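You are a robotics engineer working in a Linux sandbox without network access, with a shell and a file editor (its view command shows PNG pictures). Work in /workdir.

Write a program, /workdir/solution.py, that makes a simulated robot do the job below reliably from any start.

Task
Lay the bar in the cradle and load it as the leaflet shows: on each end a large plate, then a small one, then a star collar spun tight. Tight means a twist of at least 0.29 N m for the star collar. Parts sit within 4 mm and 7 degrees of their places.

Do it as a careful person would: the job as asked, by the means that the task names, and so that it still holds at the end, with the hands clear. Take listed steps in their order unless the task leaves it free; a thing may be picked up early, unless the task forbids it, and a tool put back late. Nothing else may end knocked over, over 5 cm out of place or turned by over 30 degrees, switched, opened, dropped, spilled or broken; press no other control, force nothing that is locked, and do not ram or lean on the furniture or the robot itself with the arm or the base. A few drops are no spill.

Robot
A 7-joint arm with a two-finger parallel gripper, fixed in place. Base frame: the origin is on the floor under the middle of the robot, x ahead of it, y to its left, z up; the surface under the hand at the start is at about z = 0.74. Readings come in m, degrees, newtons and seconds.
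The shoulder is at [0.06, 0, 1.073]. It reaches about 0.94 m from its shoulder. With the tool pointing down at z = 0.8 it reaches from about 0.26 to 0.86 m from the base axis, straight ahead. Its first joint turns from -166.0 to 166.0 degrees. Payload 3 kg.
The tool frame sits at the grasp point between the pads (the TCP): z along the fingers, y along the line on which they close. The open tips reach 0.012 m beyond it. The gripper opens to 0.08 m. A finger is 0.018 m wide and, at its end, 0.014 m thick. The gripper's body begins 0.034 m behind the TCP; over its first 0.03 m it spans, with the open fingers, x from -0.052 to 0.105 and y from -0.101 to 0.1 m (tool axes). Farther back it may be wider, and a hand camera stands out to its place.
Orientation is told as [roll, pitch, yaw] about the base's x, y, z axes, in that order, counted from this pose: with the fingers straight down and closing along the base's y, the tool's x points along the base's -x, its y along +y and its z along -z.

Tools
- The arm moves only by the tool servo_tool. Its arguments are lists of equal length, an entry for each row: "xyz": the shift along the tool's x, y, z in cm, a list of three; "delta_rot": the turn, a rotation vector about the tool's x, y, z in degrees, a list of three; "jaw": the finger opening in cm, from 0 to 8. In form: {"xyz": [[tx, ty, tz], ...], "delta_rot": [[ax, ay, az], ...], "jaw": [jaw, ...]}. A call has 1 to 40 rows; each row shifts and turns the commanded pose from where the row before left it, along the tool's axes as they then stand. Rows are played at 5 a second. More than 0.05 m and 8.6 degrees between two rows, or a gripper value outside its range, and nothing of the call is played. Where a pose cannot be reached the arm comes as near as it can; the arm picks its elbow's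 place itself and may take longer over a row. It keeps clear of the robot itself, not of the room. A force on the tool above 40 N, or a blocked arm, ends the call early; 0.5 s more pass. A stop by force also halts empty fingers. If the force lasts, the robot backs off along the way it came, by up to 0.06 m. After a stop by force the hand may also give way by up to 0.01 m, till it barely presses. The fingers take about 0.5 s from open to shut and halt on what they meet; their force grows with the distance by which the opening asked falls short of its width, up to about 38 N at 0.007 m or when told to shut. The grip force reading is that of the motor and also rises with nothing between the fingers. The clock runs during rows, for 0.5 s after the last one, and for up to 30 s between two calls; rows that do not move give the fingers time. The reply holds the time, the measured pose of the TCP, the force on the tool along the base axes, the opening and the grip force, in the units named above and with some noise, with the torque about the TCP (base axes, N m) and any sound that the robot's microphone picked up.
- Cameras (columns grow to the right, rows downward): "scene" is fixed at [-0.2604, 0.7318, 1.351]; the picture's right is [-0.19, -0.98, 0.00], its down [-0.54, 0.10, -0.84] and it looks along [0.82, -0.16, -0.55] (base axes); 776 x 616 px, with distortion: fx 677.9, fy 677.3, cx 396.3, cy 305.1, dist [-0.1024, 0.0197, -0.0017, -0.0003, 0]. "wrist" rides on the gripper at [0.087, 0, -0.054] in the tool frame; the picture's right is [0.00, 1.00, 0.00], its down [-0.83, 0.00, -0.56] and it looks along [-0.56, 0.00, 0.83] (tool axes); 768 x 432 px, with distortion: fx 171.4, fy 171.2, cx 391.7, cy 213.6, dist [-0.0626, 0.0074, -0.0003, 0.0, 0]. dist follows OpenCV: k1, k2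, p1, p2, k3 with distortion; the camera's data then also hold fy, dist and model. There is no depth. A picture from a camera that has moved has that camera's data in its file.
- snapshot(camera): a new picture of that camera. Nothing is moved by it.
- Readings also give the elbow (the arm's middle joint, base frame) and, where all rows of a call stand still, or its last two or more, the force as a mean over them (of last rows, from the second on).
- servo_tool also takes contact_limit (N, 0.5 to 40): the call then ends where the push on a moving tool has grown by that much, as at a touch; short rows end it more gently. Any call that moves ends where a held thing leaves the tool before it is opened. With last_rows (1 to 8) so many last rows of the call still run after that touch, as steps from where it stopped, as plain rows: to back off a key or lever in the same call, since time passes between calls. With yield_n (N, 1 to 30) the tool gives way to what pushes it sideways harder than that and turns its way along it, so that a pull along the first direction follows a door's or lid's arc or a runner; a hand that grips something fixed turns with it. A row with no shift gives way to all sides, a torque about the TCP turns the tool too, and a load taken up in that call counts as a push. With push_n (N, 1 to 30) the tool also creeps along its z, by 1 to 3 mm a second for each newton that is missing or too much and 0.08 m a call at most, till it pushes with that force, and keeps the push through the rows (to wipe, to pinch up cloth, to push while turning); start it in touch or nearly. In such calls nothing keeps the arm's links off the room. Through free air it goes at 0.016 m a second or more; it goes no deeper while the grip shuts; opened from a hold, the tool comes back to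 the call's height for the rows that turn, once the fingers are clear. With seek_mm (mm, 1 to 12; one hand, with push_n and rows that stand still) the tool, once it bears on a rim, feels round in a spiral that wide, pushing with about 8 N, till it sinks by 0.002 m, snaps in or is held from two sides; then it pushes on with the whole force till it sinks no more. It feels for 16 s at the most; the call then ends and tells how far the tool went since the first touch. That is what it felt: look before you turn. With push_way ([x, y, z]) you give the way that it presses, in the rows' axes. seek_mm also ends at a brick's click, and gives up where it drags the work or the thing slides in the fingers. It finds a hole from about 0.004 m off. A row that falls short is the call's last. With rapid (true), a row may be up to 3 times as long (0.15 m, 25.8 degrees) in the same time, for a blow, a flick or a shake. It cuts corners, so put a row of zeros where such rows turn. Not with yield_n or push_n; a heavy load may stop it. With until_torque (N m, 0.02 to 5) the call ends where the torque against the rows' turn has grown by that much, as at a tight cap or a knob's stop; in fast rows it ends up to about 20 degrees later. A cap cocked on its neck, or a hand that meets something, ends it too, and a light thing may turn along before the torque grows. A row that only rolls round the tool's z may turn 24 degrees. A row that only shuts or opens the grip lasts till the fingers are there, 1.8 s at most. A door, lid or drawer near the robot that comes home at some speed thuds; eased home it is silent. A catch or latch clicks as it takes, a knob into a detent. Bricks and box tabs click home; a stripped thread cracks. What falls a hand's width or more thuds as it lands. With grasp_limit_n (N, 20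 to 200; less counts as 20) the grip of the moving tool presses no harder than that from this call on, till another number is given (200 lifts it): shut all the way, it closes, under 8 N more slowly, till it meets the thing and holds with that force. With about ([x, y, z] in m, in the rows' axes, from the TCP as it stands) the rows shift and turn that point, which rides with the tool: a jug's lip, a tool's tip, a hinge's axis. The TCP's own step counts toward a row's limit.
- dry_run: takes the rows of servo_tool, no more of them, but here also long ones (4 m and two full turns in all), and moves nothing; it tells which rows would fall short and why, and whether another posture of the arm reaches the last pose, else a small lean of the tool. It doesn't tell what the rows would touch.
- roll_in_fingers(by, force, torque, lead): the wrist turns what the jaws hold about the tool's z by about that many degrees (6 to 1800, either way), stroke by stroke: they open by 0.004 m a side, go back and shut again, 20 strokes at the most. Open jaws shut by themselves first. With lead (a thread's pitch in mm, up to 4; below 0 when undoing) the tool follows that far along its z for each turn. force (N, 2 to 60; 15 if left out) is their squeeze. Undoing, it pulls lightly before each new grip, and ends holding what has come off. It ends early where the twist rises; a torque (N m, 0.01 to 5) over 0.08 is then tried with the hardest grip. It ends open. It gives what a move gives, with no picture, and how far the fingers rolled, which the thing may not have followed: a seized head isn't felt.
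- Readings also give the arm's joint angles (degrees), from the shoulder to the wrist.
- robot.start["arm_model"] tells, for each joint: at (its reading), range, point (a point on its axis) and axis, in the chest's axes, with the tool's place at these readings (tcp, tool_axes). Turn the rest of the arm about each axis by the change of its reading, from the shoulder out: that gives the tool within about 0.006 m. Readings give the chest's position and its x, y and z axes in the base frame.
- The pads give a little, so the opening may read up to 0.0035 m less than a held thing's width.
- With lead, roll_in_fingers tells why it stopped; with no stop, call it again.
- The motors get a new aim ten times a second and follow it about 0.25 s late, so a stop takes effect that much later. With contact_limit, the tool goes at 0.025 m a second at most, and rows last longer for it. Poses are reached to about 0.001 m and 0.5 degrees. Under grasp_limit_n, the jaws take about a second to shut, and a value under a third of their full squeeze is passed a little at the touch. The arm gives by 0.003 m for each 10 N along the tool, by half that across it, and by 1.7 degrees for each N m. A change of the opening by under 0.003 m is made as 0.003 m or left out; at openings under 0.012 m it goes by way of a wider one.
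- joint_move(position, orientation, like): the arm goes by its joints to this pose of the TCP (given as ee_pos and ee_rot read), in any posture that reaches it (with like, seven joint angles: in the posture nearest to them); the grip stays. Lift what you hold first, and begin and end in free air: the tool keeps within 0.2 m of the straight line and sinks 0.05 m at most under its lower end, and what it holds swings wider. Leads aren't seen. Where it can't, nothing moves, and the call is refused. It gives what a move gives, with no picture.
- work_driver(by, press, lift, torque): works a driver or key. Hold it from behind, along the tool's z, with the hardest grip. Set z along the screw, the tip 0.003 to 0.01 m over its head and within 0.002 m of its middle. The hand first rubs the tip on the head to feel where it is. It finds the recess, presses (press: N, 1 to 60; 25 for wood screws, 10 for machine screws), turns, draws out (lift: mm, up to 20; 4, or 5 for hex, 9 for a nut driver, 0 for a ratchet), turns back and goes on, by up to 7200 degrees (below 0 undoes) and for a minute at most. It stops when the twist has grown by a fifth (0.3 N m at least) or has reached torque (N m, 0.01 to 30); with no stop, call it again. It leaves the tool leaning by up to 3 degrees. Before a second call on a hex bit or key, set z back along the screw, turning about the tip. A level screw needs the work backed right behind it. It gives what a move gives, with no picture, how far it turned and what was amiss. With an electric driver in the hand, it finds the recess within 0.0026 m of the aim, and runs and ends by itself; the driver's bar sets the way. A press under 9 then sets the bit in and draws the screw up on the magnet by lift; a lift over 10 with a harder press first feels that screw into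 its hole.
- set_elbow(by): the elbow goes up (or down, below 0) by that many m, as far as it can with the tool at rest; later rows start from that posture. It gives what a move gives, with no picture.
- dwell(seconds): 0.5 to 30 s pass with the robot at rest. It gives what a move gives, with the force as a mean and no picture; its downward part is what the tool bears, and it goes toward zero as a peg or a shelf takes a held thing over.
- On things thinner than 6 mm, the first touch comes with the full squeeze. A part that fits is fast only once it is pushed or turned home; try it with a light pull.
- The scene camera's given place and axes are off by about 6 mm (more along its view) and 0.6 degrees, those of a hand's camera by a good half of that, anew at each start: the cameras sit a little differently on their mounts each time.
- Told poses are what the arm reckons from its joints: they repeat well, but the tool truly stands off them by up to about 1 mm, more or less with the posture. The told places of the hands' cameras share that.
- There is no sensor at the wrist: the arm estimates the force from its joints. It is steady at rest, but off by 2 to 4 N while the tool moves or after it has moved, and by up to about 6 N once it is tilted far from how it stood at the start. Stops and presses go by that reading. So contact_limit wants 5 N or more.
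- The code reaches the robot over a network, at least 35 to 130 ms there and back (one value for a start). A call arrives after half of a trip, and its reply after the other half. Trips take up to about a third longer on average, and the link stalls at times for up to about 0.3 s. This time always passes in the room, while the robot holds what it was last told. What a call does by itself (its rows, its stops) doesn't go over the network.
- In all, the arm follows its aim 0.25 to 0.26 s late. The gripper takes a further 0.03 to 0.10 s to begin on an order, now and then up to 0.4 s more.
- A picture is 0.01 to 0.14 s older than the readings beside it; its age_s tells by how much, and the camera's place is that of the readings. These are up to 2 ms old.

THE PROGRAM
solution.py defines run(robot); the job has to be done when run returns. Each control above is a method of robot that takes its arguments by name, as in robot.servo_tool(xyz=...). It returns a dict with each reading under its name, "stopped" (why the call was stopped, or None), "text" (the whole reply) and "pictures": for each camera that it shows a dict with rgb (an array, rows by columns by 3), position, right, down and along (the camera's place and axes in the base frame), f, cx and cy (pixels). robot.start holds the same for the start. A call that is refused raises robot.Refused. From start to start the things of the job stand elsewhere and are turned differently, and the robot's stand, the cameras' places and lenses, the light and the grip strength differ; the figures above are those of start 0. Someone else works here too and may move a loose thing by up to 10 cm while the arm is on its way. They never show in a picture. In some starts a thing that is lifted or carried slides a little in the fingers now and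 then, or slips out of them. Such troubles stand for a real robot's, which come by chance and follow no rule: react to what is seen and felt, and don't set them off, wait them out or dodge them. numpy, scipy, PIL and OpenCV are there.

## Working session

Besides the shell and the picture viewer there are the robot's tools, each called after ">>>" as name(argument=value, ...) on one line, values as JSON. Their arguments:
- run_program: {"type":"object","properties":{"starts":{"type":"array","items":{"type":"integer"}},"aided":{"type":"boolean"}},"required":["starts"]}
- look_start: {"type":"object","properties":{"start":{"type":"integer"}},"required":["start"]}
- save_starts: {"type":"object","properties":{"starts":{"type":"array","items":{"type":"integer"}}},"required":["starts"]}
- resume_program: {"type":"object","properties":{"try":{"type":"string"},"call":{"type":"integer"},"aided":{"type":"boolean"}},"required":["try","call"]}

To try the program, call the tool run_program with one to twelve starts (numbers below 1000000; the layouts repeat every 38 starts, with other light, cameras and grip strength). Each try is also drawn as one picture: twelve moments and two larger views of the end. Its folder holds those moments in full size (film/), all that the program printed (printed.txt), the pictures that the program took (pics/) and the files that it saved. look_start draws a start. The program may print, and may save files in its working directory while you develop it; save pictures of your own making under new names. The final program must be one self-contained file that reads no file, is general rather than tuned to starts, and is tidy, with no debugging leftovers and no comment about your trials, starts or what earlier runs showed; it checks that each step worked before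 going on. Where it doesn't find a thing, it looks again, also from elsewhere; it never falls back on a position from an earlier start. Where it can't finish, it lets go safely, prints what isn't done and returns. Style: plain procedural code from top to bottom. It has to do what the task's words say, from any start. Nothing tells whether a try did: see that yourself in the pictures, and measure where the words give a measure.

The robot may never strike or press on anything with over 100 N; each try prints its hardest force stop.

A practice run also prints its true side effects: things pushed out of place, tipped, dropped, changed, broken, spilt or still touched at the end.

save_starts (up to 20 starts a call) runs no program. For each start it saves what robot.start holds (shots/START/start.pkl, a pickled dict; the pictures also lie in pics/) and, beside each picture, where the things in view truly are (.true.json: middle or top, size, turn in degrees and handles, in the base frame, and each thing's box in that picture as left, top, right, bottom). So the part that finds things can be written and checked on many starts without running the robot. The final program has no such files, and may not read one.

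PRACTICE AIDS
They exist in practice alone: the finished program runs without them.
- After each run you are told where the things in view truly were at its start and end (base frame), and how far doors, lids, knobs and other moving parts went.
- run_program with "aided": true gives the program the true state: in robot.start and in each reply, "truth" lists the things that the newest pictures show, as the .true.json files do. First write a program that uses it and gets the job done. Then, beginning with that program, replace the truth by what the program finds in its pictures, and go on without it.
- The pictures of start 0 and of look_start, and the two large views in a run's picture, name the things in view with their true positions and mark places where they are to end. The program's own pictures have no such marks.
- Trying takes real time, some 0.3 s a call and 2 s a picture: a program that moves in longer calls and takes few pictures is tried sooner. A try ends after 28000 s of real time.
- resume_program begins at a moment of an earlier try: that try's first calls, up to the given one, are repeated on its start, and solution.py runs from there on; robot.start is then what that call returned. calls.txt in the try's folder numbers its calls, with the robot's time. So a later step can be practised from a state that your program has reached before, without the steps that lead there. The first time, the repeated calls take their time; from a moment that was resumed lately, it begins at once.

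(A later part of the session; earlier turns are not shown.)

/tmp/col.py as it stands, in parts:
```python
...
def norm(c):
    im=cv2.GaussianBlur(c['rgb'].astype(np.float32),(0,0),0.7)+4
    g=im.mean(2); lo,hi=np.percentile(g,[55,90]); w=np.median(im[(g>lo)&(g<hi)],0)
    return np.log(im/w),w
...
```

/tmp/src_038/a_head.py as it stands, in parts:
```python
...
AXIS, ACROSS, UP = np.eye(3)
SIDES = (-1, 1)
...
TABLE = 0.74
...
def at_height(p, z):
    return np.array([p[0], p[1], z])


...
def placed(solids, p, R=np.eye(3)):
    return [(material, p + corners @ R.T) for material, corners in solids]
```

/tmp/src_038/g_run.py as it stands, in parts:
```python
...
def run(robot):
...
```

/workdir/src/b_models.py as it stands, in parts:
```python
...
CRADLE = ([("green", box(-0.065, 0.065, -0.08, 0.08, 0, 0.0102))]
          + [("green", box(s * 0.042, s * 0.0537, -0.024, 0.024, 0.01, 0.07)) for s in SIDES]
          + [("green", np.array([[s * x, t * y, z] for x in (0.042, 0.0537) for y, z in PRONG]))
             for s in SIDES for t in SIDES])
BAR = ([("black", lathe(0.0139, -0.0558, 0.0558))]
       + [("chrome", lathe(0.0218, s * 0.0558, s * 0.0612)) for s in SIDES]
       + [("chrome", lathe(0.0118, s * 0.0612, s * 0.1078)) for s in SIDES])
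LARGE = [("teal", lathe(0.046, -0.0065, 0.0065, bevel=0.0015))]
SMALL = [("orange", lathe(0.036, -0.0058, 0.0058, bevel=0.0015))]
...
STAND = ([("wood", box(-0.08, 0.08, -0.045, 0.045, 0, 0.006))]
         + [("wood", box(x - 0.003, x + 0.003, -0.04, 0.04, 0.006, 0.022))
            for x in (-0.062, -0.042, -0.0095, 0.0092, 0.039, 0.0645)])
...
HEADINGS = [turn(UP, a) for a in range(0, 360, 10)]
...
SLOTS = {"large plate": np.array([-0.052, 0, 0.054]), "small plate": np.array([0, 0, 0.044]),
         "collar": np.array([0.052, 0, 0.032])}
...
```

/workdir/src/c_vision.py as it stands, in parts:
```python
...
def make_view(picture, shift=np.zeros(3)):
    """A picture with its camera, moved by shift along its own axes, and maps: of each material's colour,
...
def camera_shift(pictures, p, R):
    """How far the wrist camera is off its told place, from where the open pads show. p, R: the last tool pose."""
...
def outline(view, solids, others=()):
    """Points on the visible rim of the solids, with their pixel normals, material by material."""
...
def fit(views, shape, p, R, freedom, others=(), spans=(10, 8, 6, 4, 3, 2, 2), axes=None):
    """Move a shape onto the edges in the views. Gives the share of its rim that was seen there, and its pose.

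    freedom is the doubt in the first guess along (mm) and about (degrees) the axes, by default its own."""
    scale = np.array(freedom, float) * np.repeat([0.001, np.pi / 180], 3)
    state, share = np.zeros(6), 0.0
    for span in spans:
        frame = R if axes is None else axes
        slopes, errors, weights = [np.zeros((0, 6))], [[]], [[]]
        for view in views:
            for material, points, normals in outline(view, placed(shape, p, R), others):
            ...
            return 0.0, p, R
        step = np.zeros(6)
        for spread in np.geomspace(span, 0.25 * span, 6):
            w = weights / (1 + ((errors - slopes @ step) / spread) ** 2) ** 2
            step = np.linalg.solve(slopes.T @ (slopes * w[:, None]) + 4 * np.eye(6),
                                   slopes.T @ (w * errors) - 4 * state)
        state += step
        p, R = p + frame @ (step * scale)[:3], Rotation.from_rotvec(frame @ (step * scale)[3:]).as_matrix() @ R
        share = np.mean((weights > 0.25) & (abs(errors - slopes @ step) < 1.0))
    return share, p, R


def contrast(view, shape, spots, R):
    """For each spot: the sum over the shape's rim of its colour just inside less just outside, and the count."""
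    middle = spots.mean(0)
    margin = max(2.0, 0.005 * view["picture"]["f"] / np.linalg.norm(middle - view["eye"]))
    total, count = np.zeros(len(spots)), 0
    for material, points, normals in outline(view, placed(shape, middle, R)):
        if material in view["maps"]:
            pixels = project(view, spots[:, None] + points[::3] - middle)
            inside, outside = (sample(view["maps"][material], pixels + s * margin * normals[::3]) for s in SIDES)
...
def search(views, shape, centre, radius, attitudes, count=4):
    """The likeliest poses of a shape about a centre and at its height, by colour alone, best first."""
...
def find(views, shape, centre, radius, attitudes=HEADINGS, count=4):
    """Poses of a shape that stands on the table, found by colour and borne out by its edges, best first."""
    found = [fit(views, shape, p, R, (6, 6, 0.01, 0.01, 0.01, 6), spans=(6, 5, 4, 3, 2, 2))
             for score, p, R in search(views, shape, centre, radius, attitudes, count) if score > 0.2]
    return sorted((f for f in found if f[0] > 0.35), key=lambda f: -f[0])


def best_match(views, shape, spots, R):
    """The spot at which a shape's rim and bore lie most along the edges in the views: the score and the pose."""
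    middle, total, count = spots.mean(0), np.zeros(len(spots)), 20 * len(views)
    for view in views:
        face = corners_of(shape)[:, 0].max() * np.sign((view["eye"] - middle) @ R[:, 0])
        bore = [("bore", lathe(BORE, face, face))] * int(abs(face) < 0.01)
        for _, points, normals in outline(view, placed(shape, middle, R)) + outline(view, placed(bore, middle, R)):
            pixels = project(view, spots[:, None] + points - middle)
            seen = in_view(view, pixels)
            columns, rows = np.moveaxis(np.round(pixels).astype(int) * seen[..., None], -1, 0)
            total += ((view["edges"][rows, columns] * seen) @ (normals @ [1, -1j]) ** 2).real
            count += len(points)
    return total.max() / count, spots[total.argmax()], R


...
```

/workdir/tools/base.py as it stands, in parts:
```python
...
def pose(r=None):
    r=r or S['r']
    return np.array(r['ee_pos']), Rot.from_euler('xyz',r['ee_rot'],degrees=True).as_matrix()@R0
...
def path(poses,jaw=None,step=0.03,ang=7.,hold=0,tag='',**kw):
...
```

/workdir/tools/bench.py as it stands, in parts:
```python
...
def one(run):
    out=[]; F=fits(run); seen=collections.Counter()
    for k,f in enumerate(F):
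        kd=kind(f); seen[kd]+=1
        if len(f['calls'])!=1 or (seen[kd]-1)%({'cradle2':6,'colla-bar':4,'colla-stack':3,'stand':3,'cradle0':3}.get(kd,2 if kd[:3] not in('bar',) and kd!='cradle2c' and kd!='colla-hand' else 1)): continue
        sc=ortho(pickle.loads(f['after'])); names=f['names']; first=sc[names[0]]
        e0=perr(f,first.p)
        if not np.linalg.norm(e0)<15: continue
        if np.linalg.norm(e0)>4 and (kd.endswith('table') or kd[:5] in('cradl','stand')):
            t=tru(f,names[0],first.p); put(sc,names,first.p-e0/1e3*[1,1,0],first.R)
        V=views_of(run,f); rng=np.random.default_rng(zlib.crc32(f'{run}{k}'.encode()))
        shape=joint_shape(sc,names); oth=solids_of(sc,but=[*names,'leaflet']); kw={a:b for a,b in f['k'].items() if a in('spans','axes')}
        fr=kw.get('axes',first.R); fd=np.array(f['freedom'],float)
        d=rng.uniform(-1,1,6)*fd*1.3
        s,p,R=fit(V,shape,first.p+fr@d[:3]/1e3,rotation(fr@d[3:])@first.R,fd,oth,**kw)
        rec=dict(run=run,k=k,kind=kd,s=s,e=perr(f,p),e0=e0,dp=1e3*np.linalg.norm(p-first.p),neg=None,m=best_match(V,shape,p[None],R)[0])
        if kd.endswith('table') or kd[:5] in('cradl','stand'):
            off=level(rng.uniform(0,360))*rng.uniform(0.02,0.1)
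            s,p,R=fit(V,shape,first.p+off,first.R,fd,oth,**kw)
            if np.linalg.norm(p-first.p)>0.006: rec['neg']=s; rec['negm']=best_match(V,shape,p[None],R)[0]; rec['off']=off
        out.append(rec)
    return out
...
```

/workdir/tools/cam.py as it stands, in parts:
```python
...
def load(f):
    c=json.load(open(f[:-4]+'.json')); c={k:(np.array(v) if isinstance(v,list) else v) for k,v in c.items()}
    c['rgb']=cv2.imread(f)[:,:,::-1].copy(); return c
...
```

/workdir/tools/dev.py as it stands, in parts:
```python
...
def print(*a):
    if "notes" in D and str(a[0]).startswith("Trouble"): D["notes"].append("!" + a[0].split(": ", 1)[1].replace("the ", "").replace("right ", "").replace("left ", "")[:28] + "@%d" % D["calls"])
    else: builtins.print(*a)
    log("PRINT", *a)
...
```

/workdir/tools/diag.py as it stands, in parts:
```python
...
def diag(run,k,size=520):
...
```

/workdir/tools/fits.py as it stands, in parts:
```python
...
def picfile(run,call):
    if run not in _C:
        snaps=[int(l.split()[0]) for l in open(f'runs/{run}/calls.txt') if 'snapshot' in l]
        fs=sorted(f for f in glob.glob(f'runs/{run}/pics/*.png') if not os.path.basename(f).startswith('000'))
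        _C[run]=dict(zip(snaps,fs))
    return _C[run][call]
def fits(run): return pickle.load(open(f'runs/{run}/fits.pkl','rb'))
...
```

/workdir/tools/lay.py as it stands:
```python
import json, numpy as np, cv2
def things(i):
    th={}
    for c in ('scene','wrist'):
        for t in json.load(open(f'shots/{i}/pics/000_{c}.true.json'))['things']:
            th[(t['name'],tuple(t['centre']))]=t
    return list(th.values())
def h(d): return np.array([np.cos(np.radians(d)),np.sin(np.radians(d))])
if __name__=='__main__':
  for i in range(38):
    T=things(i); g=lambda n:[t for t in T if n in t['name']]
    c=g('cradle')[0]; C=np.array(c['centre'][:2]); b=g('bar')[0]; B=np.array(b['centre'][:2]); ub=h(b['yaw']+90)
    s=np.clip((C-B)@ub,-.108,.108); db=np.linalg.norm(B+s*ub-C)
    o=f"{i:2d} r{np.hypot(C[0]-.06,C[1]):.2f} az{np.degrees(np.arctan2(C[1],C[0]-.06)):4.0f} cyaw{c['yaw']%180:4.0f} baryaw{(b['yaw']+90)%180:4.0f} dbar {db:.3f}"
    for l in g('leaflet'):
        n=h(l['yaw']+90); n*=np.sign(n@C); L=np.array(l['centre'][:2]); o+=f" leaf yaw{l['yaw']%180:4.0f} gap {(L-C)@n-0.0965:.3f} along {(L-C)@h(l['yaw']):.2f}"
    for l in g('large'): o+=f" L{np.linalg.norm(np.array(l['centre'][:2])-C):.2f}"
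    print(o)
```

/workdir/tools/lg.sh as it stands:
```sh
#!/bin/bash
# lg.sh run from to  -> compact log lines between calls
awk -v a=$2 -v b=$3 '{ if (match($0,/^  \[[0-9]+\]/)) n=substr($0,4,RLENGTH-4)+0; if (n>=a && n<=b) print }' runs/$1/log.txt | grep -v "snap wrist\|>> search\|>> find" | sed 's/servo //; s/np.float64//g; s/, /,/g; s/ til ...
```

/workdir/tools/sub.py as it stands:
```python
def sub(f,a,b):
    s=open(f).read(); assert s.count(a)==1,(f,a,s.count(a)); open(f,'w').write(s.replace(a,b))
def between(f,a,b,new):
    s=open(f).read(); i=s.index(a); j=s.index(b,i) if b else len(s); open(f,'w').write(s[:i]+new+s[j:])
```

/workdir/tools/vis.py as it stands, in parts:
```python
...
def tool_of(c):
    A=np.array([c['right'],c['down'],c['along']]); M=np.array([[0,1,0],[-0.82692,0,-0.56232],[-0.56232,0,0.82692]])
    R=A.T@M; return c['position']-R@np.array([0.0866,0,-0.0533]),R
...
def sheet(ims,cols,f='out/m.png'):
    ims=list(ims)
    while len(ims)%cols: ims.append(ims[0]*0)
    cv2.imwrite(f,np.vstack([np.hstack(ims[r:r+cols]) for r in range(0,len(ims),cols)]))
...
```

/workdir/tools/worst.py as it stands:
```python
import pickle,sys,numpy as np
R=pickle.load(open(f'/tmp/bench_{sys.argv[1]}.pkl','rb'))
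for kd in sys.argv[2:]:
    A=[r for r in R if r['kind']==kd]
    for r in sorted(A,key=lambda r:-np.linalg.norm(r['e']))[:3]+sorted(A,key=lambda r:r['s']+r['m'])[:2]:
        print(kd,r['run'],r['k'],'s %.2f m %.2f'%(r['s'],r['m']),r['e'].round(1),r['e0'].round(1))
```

```bash
cd /workdir && cat > /tmp/ed.py <<'EOF'
exec(open('tools/sub.py').read())
f='src/c_vision.py'
sub(f,'''    """Move a shape onto the edges in the views. Gives the share of its rim that was seen there, and its pose.
''','''    """Move a shape onto the edges in the views. Gives how much of its rim was seen there, and its pose.
''')
sub(f,'''        share = np.mean((weights > 0.25) & (abs(errors - slopes @ step) < 1.0))
    return share, p, R
''','''        share = np.mean((weights > 0.25) & (abs(errors - slopes @ step) < 1.0))
    return (share + best_match(views, shape, p[None], R, others)[0]) / 2, p, R


def best_fit(views, shape, p, R, freedom, others=(), axes=None, **options):
    """Fit from the first guess and, unless that is clearly right, from both sides of it along each doubtful axis."""
    first = fit(views, shape, p, R, freedom, others, axes=axes, **options)
    shifts = [s * 0.0015 * doubt * axis for doubt, axis in zip(freedom, (R if axes is None else axes).T)
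              for s in SIDES if doubt >= 2 and first[0] < 0.66]
    return max([first] + [fit(views, shape, p + shift, R, freedom, others, (4, 3, 3, 2, 2), axes) for shift in shifts],
               key=lambda f: f[0] + 0.03 * (f is first))
''')
sub(f,'''def best_match(views, shape, spots, R):''','''def best_match(views, shape, spots, R, others=()):''')
sub(f,'''        for _, points, normals in outline(view, placed(shape, middle, R)) + outline(view, placed(bore, middle, R)):''',
'''        for _, points, normals in sum((outline(view, placed(part, middle, R), others) for part in (shape, bore)), []):''')
sub(f,'found = [fit(views, shape, p, R, (6, 6, 0.01, 0.01, 0.01, 6), spans=(6, 5, 4, 3, 2, 2))','found = [best_fit(views, shape, p, R, (5, 5, 0, 0, 0, 6), spans=(6, 5, 4, 3, 2, 2))')
s=open('tools/bench.py').read().replace("s,p,R=fit(V","s,p,R=globals().get('best_fit',fit)(V"); open('tools/bench.py','w').write(s)
EOF
python /tmp/ed.py; time python tools/bench.py src new 036 038; python tools/worst.py new bar-table bar-hand cradle2c colla-bar
```

```text
bar-hand      23 err 1.39 2.19 7.11 >4: 1 | s 0.32 0.40 0.58 m 0.30 0.40 0.58
bar-table     25 err 0.81 1.58 4.15 >4: 1 | s 0.40 0.49 0.61 m 0.39 0.45 0.57 | neg s 0.10 0.26 0.28 m 0.10 0.30 0.31
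colla-bar     48 err 1.30 3.07 8.54 >4: 1 | s 0.20 0.25 0.51 m 0.12 0.23 0.43
colla-hand    51 err 1.48 2.29 3.91 >4: 0 | s 0.48 0.51 0.68 m 0.33 0.44 0.57
colla-slot    20 err 0.92 2.02 2.75 >4: 0 | s 0.42 0.46 0.73 m 0.32 0.33 0.45
colla-table    1 err 1.04 1.04 1.04 >4: 0 | s 0.47 0.47 0.47 m 0.40 0.40 0.40 | neg s 0.12 0.12 0.12 m -0.05 -0.05 -0.05
cradle0       47 err 1.15 2.09 3.93 >4: 0 | s 0.68 0.70 0.83 m 0.30 0.37 0.74 | neg s 0.05 0.17 0.60 m 0.04 0.16 0.39
cradle1       23 err 1.53 2.50 3.11 >4: 0 | s 0.51 0.53 0.63 m 0.51 0.57 0.63 | neg s 0.11 0.24 0.31 m 0.09 0.21 0.24
cradle2       90 err 1.55 2.90 3.52 >4: 0 | s 0.48 0.53 0.65 m 0.55 0.59 0.67 | neg s 0.06 0.18 0.23 m 0.04 0.19 0.24
cradle2c      51 err 1.84 3.26 4.18 >4: 2 | s 0.36 0.57 0.69 m 0.43 0.52 0.60 | neg s 0.06 0.35 0.53 m 0.05 0.34 0.52
large-bar     22 err 1.12 1.43 1.75 >4: 0 | s 0.71 0.72 0.80 m 0.64 0.65 0.69
large-hand    22 err 1.21 1.68 2.10 >4: 0 | s 0.78 0.79 0.82 m 0.68 0.70 0.75
large-slot    23 err 1.30 2.17 2.53 >4: 0 | s 0.71 0.71 0.84 m 0.73 0.74 0.77
large-stack   60 err 1.47 2.12 2.96 >4: 0 | s 0.57 0.59 0.67 m 0.52 0.56 0.63
small-bar     40 err 1.04 1.51 2.11 >4: 0 | s 0.69 0.73 0.82 m 0.64 0.66 0.71
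small-hand    20 err 1.21 2.12 2.37 >4: 0 | s 0.80 0.80 0.85 m 0.72 0.72 0.77
small-slot    21 err 1.09 2.03 2.33 >4: 0 | s 0.74 0.75 0.83 m 0.69 0.69 0.73
small-table    3 err 2.00 2.04 2.05 >4: 0 | s 0.77 0.77 0.87 m 0.78 0.78 0.78 | neg s 0.02 0.07 0.07 m 0.01 0.09 0.09
stand         43 err 1.16 1.74 2.43 >4: 0 | s 0.71 0.72 0.79 m 0.64 0.65 0.73 | neg s 0.08 0.35 0.47 m 0.05 0.33 0.39
bar-table 038_start3 10 s 0.53 m 0.47 [-2.3  3.4 -0. ] [ 0.8  0.4 -0. ]
bar-table 036_start8 2 s 0.65 m 0.57 [ 1.4 -1.2  0. ] [ 1.4 -1.2  0. ]
bar-table 036_start1 2 s 0.64 m 0.63 [-0.5  1.6 -0. ] [-0.5  1.6 -0. ]
bar-table 036_start19 4 s 0.40 m 0.39 [ 0.6  1.1 -0. ] [-0.4  0.5 -0. ]
bar-table 038_start3 10 s 0.53 m 0.47 [-2.3  3.4 -0. ] [ 0.8  0.4 -0. ]
bar-hand 038_start2 13 s 0.32 m 0.30 [-2.5  0.1 -6.6] [-1.2 -0.1 -5.1]
bar-hand 038_start15 3 s 0.45 m 0.46 [-2.1  2.   1. ] [-0.8  0.8  0.9]
bar-hand 036_start14 3 s 0.57 m 0.58 [-0.8  0.5  2. ] [-0.9  0.5  1. ]
bar-hand 038_start2 13 s 0.32 m 0.30 [-2.5  0.1 -6.6] [-1.2 -0.1 -5.1]
bar-hand 036_start0 3 s 0.44 m 0.47 [ 1.3 -1.2 -0.6] [-1.1  0.  -0.2]
cradle2c 036_start1 37 s 0.68 m 0.63 [0.9 4.1 0. ] [0.5 2.9 0. ]
cradle2c 038_start2 93 s 0.79 m 0.59 [ 3.8 -1.6  0. ] [ 3.7 -1.7  0. ]
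cradle2c 038_start3 63 s 0.77 m 0.62 [ 3.2 -2.3  0. ] [ 3.3 -2.3  0. ]
cradle2c 038_start16 41 s 0.36 m 0.43 [-1.7  2.8  0. ] [-0.2  4.2  0. ]
cradle2c 038_start2 47 s 0.56 m 0.52 [-1.1  1.1  0. ] [ 1.  -0.2  0. ]
colla-bar 038_start18 71 s 0.20 m 0.12 [-7.1  4.7 -0.5] [-1.8  1.2 -0.5]
colla-bar 036_start26 57 s 0.47 m 0.40 [ 3.8 -0.4 -0.5] [ 3.8 -0.4 -0.5]
colla-bar 036_start35 55 s 0.49 m 0.29 [ 2.9 -2.3 -0.5] [ 2.9 -2.3 -0.5]
colla-bar 038_start18 71 s 0.20 m 0.12 [-7.1  4.7 -0.5] [-1.8  1.2 -0.5]
colla-bar 038_start16 75 s 0.25 m 0.29 [-1.6  2.8 -0.5] [-2.4  3.1 -0.5]
real	4m38.409s
user	9m5.959s
sys	0m1.624s
```

```bash
cd /workdir && cat > /tmp/a.py <<'EOF'
exec(open('tools/diag.py').read().split("if __name__")[0])
sheet([diag(r,k,450) for r,k in (('038_start18',71),('038_start16',75),('036_start26',57),('036_start19',4),('038_start2',13),('038_start16',41))],3,'/tmp/a.png')
EOF
python /tmp/a.py
```

```text
(no output)
```

View /tmp/a.png

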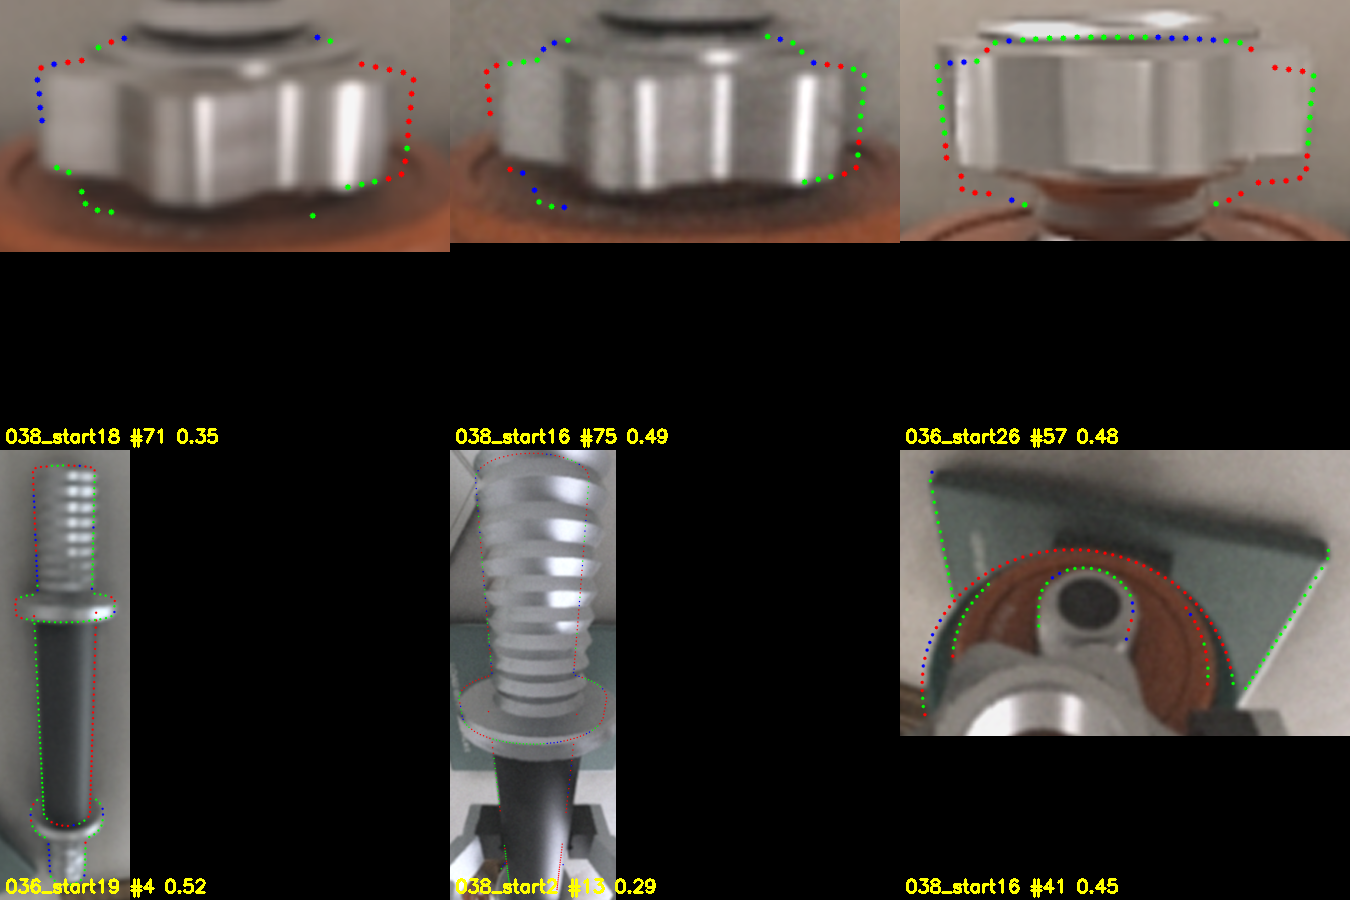

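```bash
cd /workdir && cat > tools/bench_find.py <<'EOF'
import sys,os,re
os.environ['OMP_NUM_THREADS']=os.environ['OPENBLAS_NUM_THREADS']='1'
exec(open('tools/fits.py').read()); cv2.setNumThreads(1)
from lay import things as things0
from multiprocessing import Pool
loaded = LARGE + placed(SMALL, SLOTS["small plate"] - SLOTS["large plate"]) + placed(STAND, -SLOTS["large plate"])
def one(run):
    s=int(run.split('start')[1]); T=things0(s%38)
    fs=sorted(glob.glob(f'runs/{run}/pics/*wrist.png'))[:4]; P=[load(f) for f in fs]
    try: sh=camera_shift(P,*tool_of(P[-1]))
    except Exception as e: return run+' '+str(e)
    V=[make_view(p,sh) for p in P[1:]]
    c=at_height([t for t in T if 'cradle' in t['name']][0]['centre'],TABLE); o=run.ljust(12)
    for nm,key,shape,cen,rad,att,cnt in (('cr','cradle',CRADLE,c,.15,HEADINGS[:18],4),('bar','bar',BAR,at_height(c,.762),.35,HEADINGS[:18],6),('st','large',loaded,c+SLOTS["large plate"][2]*UP,.55,HEADINGS,4)):
        o+=' |'+nm
        for sc,p,R in search(V,shape,cen,rad,att,cnt):
            if sc>0.2:
                f=best_fit(V,shape,p,R,(5,5,0,0,0,6),spans=(6,5,4,3,2,2))
                e=min([np.linalg.norm((t['centre']-f[1])[:2])*1e3 for t in T if key in t['name']]+[999])
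                if e<20: o+=' %.2f/%.2f e%.0f'%(sc,f[0],e)
                elif f[0]>0.25: o+=' (%.2f/%.2f)'%(sc,f[0])
    return o
if __name__=='__main__':
    runs={}
    for g in sys.argv[1:]:
        for r in sorted(glob.glob(f'runs/{g}*')): runs[r.split('start')[1]]=os.path.basename(r)
    for o in Pool(2).imap(one,runs.values()): print(o)
EOF
time python tools/bench_find.py 034 035 036 037 038
```

```text
036_start1   |cr 0.80/0.75 e3 |bar 0.68/0.66 e1 |st 0.81/0.68 e0 0.62/0.63 e2
034_start11  |cr 0.69/0.69 e2 |bar 0.61/0.57 e2 (0.35/0.31) |st 0.70/0.63 e4 0.64/0.57 e4
034_start17  |cr 0.61/0.79 e1 |bar 0.71/0.69 e0 (0.28/0.25) |st 0.71/0.69 e1 0.68/0.69 e1
036_start20  |cr 0.83/0.77 e1 |bar 0.75/0.66 e0 (0.39/0.28) (0.28/0.29) |st 0.74/0.70 e2 0.67/0.63 e2
038_start3   |cr 0.72/0.75 e3 |bar 0.68/0.64 e2 |st 0.64/0.67 e5 0.46/0.67 e2
038_start30  |cr 0.59/0.75 e1 |bar 0.56/0.50 e0 |st 0.57/0.60 e0 0.56/0.58 e3
034_start4   |cr 0.67/0.73 e1 |bar 0.48/0.69 e0 |st 0.58/0.63 e3 0.58/0.69 e3
034_start5   |cr 0.75/0.78 e1 |bar 0.64/0.72 e1 |st 0.76/0.69 e3 0.71/0.67 e1
034_start6   |cr 0.81/0.76 e3 |bar 0.78/0.69 e1 |st 0.67/0.67 e2 0.66/0.67 e1
034_start7   |cr 0.72/0.74 e2 |bar 0.76/0.64 e2 (0.42/0.26) |st 0.77/0.70 e1 0.61/0.65 e1
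036_start8   |cr 0.77/0.57 e2 |bar 0.69/0.60 e2 (0.24/0.27) |st 0.82/0.65 e3 0.61/0.63 e6
034_start9   |cr 0.72/0.79 e1 |bar 0.77/0.67 e1 (0.39/0.28) |st 0.67/0.64 e2 0.53/0.66 e2
038_start12  |cr 0.72/0.70 e1 |bar 0.73/0.66 e0 |st 0.78/0.71 e3 0.62/0.68 e2
038_start13  |cr 0.67/0.68 e2 |bar 0.58/0.57 e3 |st 0.76/0.61 e2 0.73/0.67 e2
036_start14  |cr 0.81/0.73 e3 |bar 0.69/0.58 e1 (0.35/0.32) |st 0.82/0.67 e1 0.66/0.64 e2
038_start15  |cr 0.66/0.78 e1 |bar 0.68/0.71 e1 (0.37/0.27) |st 0.70/0.69 e1 0.66/0.76 e2
036_start19  |cr 0.79/0.76 e1 |bar 0.50/0.61 e0 (0.27/0.26) |st 0.86/0.73 e2 0.57/0.62 e1
038_start21  |cr 0.63/0.84 e3 |bar 0.78/0.71 e1 (0.46/0.27) |st 0.76/0.73 e2 0.50/0.65 e2
038_start0   |cr 0.60/0.55 e5 |bar 0.58/0.51 e4 |st 0.62/0.60 e4 0.51/0.52 e5
036_start10  |cr 0.66/0.83 e2 |bar 0.76/0.68 e1 (0.35/0.29) |st 0.83/0.72 e2 0.70/0.71 e1
036_start26  |cr 0.76/0.81 e2 |bar 0.63/0.72 e1 (0.32/0.26) (0.21/0.27) |st 0.78/0.73 e3 0.52/0.61 e2
036_start31  |cr 0.61/0.78 e1 |bar 0.79/0.65 e1 (0.32/0.27) (0.23/0.26) |st 0.80/0.72 e2 0.56/0.49 e2
036_start35  |cr 0.72/0.77 e2 |bar 0.86/0.75 e1 |st 0.72/0.78 e2 0.34/0.52 e2
037_start22  |cr 0.65/0.84 e0 |bar 0.81/0.67 e2 (0.40/0.30) |st 0.72/0.73 e1 0.61/0.70 e2
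037_start24  |cr 0.68/0.66 e1 |bar 0.65/0.62 e2 |st 0.82/0.69 e1 0.42/0.48 e2
037_start27  |cr 0.58/0.74 e1 |bar 0.72/0.61 e1 (0.35/0.25) |st 0.68/0.66 e1 0.59/0.63 e2
037_start28  |cr 0.66/0.58 e4 |bar 0.70/0.49 e2 |st 0.74/0.62 e4 0.61/0.57 e5
037_start29  |cr 0.68/0.79 e3 |bar 0.52/0.65 e2 |st 0.85/0.69 e1 0.51/0.66 e3
038_start16  |cr 0.64/0.77 e3 |bar 0.56/0.44 e4 (0.35/0.26) |st 0.69/0.68 e2 0.51/0.63 e5
038_start18  |cr 0.67/0.61 e1 |bar 0.69/0.47 e4 |st 0.75/0.64 e4 0.57/0.64 e3
038_start2   |cr 0.67/0.68 e3 |bar 0.48/0.54 e1 |st 0.64/0.63 e7 0.54/0.64 e4
038_start23  |cr 0.67/0.75 e3 |bar 0.60/0.63 e1 (0.41/0.31) |st 0.57/0.59 e2 0.55/0.56 e4
038_start25  |cr 0.80/0.80 e1 |bar 0.61/0.65 e1 (0.40/0.28) |st 0.66/0.67 e1 0.56/0.72 e1
real	2m36.269s
user	5m6.770s
sys	0m0.464s
```

```bash
cd /workdir && tools/lg.sh 038_start13 81 89 200; tools/lg.sh 038_start13 102 110 200;  tools/lg.sh 038_start13 144 156 230
```

```text
MEASURE#20 True 0.67 moved 0.7 cradle err ax -1.0 lat -0.6 z 0.0 yaw -0.1; bar err ax 0.9 lat -0.1 z -0.5 yaw -0.1
MEASURE#21 True 0.88 moved 0.0 left large plate err ax 0.0 lat -0.5 z 0.5 yaw -2.1
<< distance_out 0.06832271604350407
>> load_plate right small plate call 81
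>> take right small plate 0.8245 call 81
CHOOSE right small plate right stand cost 0 hand 49.7 fingers 14.3 stretch 0.199 roll 17 lean 0
  [82] n15 j3.6 t139 p [0.5496,0.3377,0.8965] [-0.4,-0.3,52.1] F [2.0,-0.3,0.5] w 0.0359 0.0 q [44,21,-10,118,5,41,-21]  
MEASURE#22 True 0.90 moved 0.1 right stand err ax 0.3 lat -1.3 z 0.0 yaw -0.3; right small plate err ax -0.3 lat -0.5 z 0.0 yaw -0.3
MEASURE#23 True 1.00 moved 0.2 right small plate err ax -0.3 lat -0.7 z 0.0 yaw -0.3
  [84] n3 j3.6 t142 p [0.5492,0.3363,0.8508] [-0.1,0.0,51.8] F [1.5,0.8,2.2] w 0.0359 0.0 q [43,26,-9,118,6,36,-22]  
  [85] n2 j3.6 t143 p [0.5492,0.3362,0.8507] [0.4,0.0,51.8] F [1.1,0.3,1.2] w 0.0359 0.1 q [43,26,-8,118,7,36,-22]  
  [86] n5 j3.6 t146 p [0.5497,0.3369,0.8116] [-0.1,0.1,51.3] F [0.0,0.2,0.9] w 0.0359 0.1 q [44,31,-9,117,9,32,-23]  
  [87] n2 j0.0 t147 p [0.5495,0.337,0.8116] [0.0,0.1,51.3] F [-0.4,0.7,0.8] w 0.0116 20.0 q [44,31,-9,117,9,32,-23]  
  [88] n4 j0.0 t148 p [0.5498,0.3369,0.8523] [-0.1,0.1,51.3] F [1.8,-0.5,0.9] w 0.0 16.1 q [44,26,-10,118,7,36,-22] STOP row 4: the held thing left the tool
PRINT Trouble with the right small plate: the right small plate slipped out of the fingers.
>> let_go call 88
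  [89] n2 j1.6 t149 p [0.5498,0.3369,0.8523] [-0.1,0.1,51.3] F [1.7,-0.4,1.0] w 0.0159 0.1 q [44,26,-10,118,7,36,-22]  
POSE 0.77 [0.5195 0.3524 0.7662] true (array([-1.,-1.,-2.]),0)
>> load_plate right small plate call 102
>> take right small plate 0.8245 call 102
CHOOSE right small plate None cost 108 hand 10.8 fingers -0.6 stretch 0.249 roll -73 lean 28
  [103] n23 j8.0 t183 p [0.5197,0.352,0.8957] [2.7,-27.7,-19.6] F [1.7,0.2,0.9] w 0.0799 0.1 q [84,22,-44,131,-25,18,86]  
MEASURE#24 True 0.83 moved 0.3 right small plate err ax 0.7 lat 0.6 z -1.8 yaw -49.2
  [105] n5 j8.0 t188 p [0.5003,0.3567,0.8049] [2.8,-27.3,-19.2] F [1.7,0.3,0.6] w 0.0799 0.0 q [81,35,-39,131,-22,8,90]  
  [106] n2 j8.0 t189 p [0.5017,0.3569,0.8057] [2.8,-27.3,-19.7] F [1.8,0.3,0.6] w 0.0799 0.1 q [81,35,-39,131,-22,8,90]  
  [107] n5 j8.0 t191 p [0.5185,0.3526,0.772] [2.9,-27.5,-19.4] F [-0.7,1.0,4.8] w 0.0799 0.0 q [76,41,-36,127,-21,4,89]  
  [108] n2 j0.0 t192 p [0.519,0.3528,0.7723] [2.8,-27.6,-19.2] F [1.0,1.7,5.4] w 0.0729 19.9 q [76,41,-36,127,-21,4,89]  
  [109] n5 j0.0 t194 p [0.5198,0.3518,0.8283] [2.6,-27.5,-19.3] F [2.1,0.0,-1.8] w 0.0 15.4 q [79,32,-39,130,-22,10,87] STOP row 5: the held thing left the tool
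PRINT Trouble with the right small plate: the right small plate slipped out of the fingers.
>> let_go call 109
  [110] n2 j1.6 t195 p [0.52,0.3516,0.828] [2.5,-27.5,-19.3] F [2.2,-0.1,-0.1] w 0.0159 0.1 q [79,33,-39,130,-22,10,87]  
POSE 0.76 [0.5201 0.3501 0.7664] true (array([ 0., 0.,-2.]),0)
>> load_plate right small plate call 144
>> take right small plate 0.8245 call 144
CHOOSE right small plate None cost 108 hand 15.6 fingers 2.0 stretch 0.213 roll -96 lean 25
  [145] n27 j8.0 t275 p [0.5195,0.3504,0.8955] [1.7,-25.5,-45.7] F [0.9,0.3,0.7] w 0.0799 0.0 q [116,72,-80,119,58,55,55]  
MEASURE#26 True 0.96 moved 0.2 right small plate err ax -0.2 lat -0.2 z -1.6 yaw -44.1
  [147] n5 j8.0 t280 p [0.5076,0.362,0.8066] [1.1,-25.2,-45.4] F [1.6,1.3,0.9] w 0.0799 0.1 q [114,76,-70,117,64,50,57]  
  [148] n2 j8.0 t281 p [0.5077,0.362,0.8067] [1.1,-25.2,-45.9] F [1.3,1.0,1.0] w 0.0799 0.0 q [113,76,-70,117,64,50,58]  
  [149] n6 j8.0 t283 p [0.5202,0.3498,0.7701] [1.6,-25.4,-45.9] F [1.3,0.7,-0.6] w 0.0799 0.0 q [110,78,-66,115,66,46,56]  
  [150] n2 j0.0 t284 p [0.52,0.3499,0.7701] [1.6,-25.4,-45.9] F [0.7,0.4,-0.5] w 0.0721 20.1 q [110,78,-66,115,66,46,56]  
  [151] n5 j0.0 t286 p [0.5194,0.3495,0.828] [1.5,-25.4,-45.9] F [2.2,1.9,-2.3] w 0.0721 20.0 q [113,74,-72,118,62,50,56]  
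<< take True
>> start_on_bar right small plate 0.125 0.108 0 call 151
  [152] n19 j0.0 t290 p [0.5445,0.5006,0.8642] [-8.1,50.2,-23.5] F [0.8,0.9,-1.1] w 0.0721 20.6 q [44,81,-38,27,73,116,52]  out of reach,approached as far as the arm can: row 14 (row 14: the arm is stretched; short by 0.004 m and 
PRINT Trouble with the right small plate: the place is out of reach.
>> let_go call 152
  [153] n20 j0.0 t294 p [0.5204,0.3503,0.8101] [1.3,-25.3,-45.9] F [1.1,0.6,-1.6] w 0.0721 20.0 q [108,67,-65,118,53,42,61]  
  [154] n9 j0.0 t297 p [0.5205,0.3498,0.7713] [1.2,-25.3,-45.9] F [1.1,-0.4,-2.6] w 0.0721 20.0 q [106,70,-61,116,56,39,61]  
  [155] n2 j8.0 t298 p [0.5205,0.3498,0.7713] [1.2,-25.3,-45.9] F [1.0,-0.1,-0.1] w 0.0799 0.1 q [106,70,-61,116,56,39,61]  
  [156] n10 j8.0 t300 p [0.5199,0.3501,0.9201] [1.2,-25.2,-45.9] F [0.3,0.5,0.0] w 0.0799 0.0 q [115,61,-78,120,46,51,60]  
>> look_round call 156
```

```bash
cd /workdir && cat > /tmp/a.py <<'EOF'
exec(open('tools/fits.py').read())
run='038_start13'
ims=[cv2.imread(picfile(run,c)) for c in (98,100,102,104)]
cv2.imwrite('/tmp/a.png',np.vstack([np.hstack(ims[:2]),np.hstack(ims[2:])]))
EOF
python /tmp/a.py
```

```text
(no output)
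```

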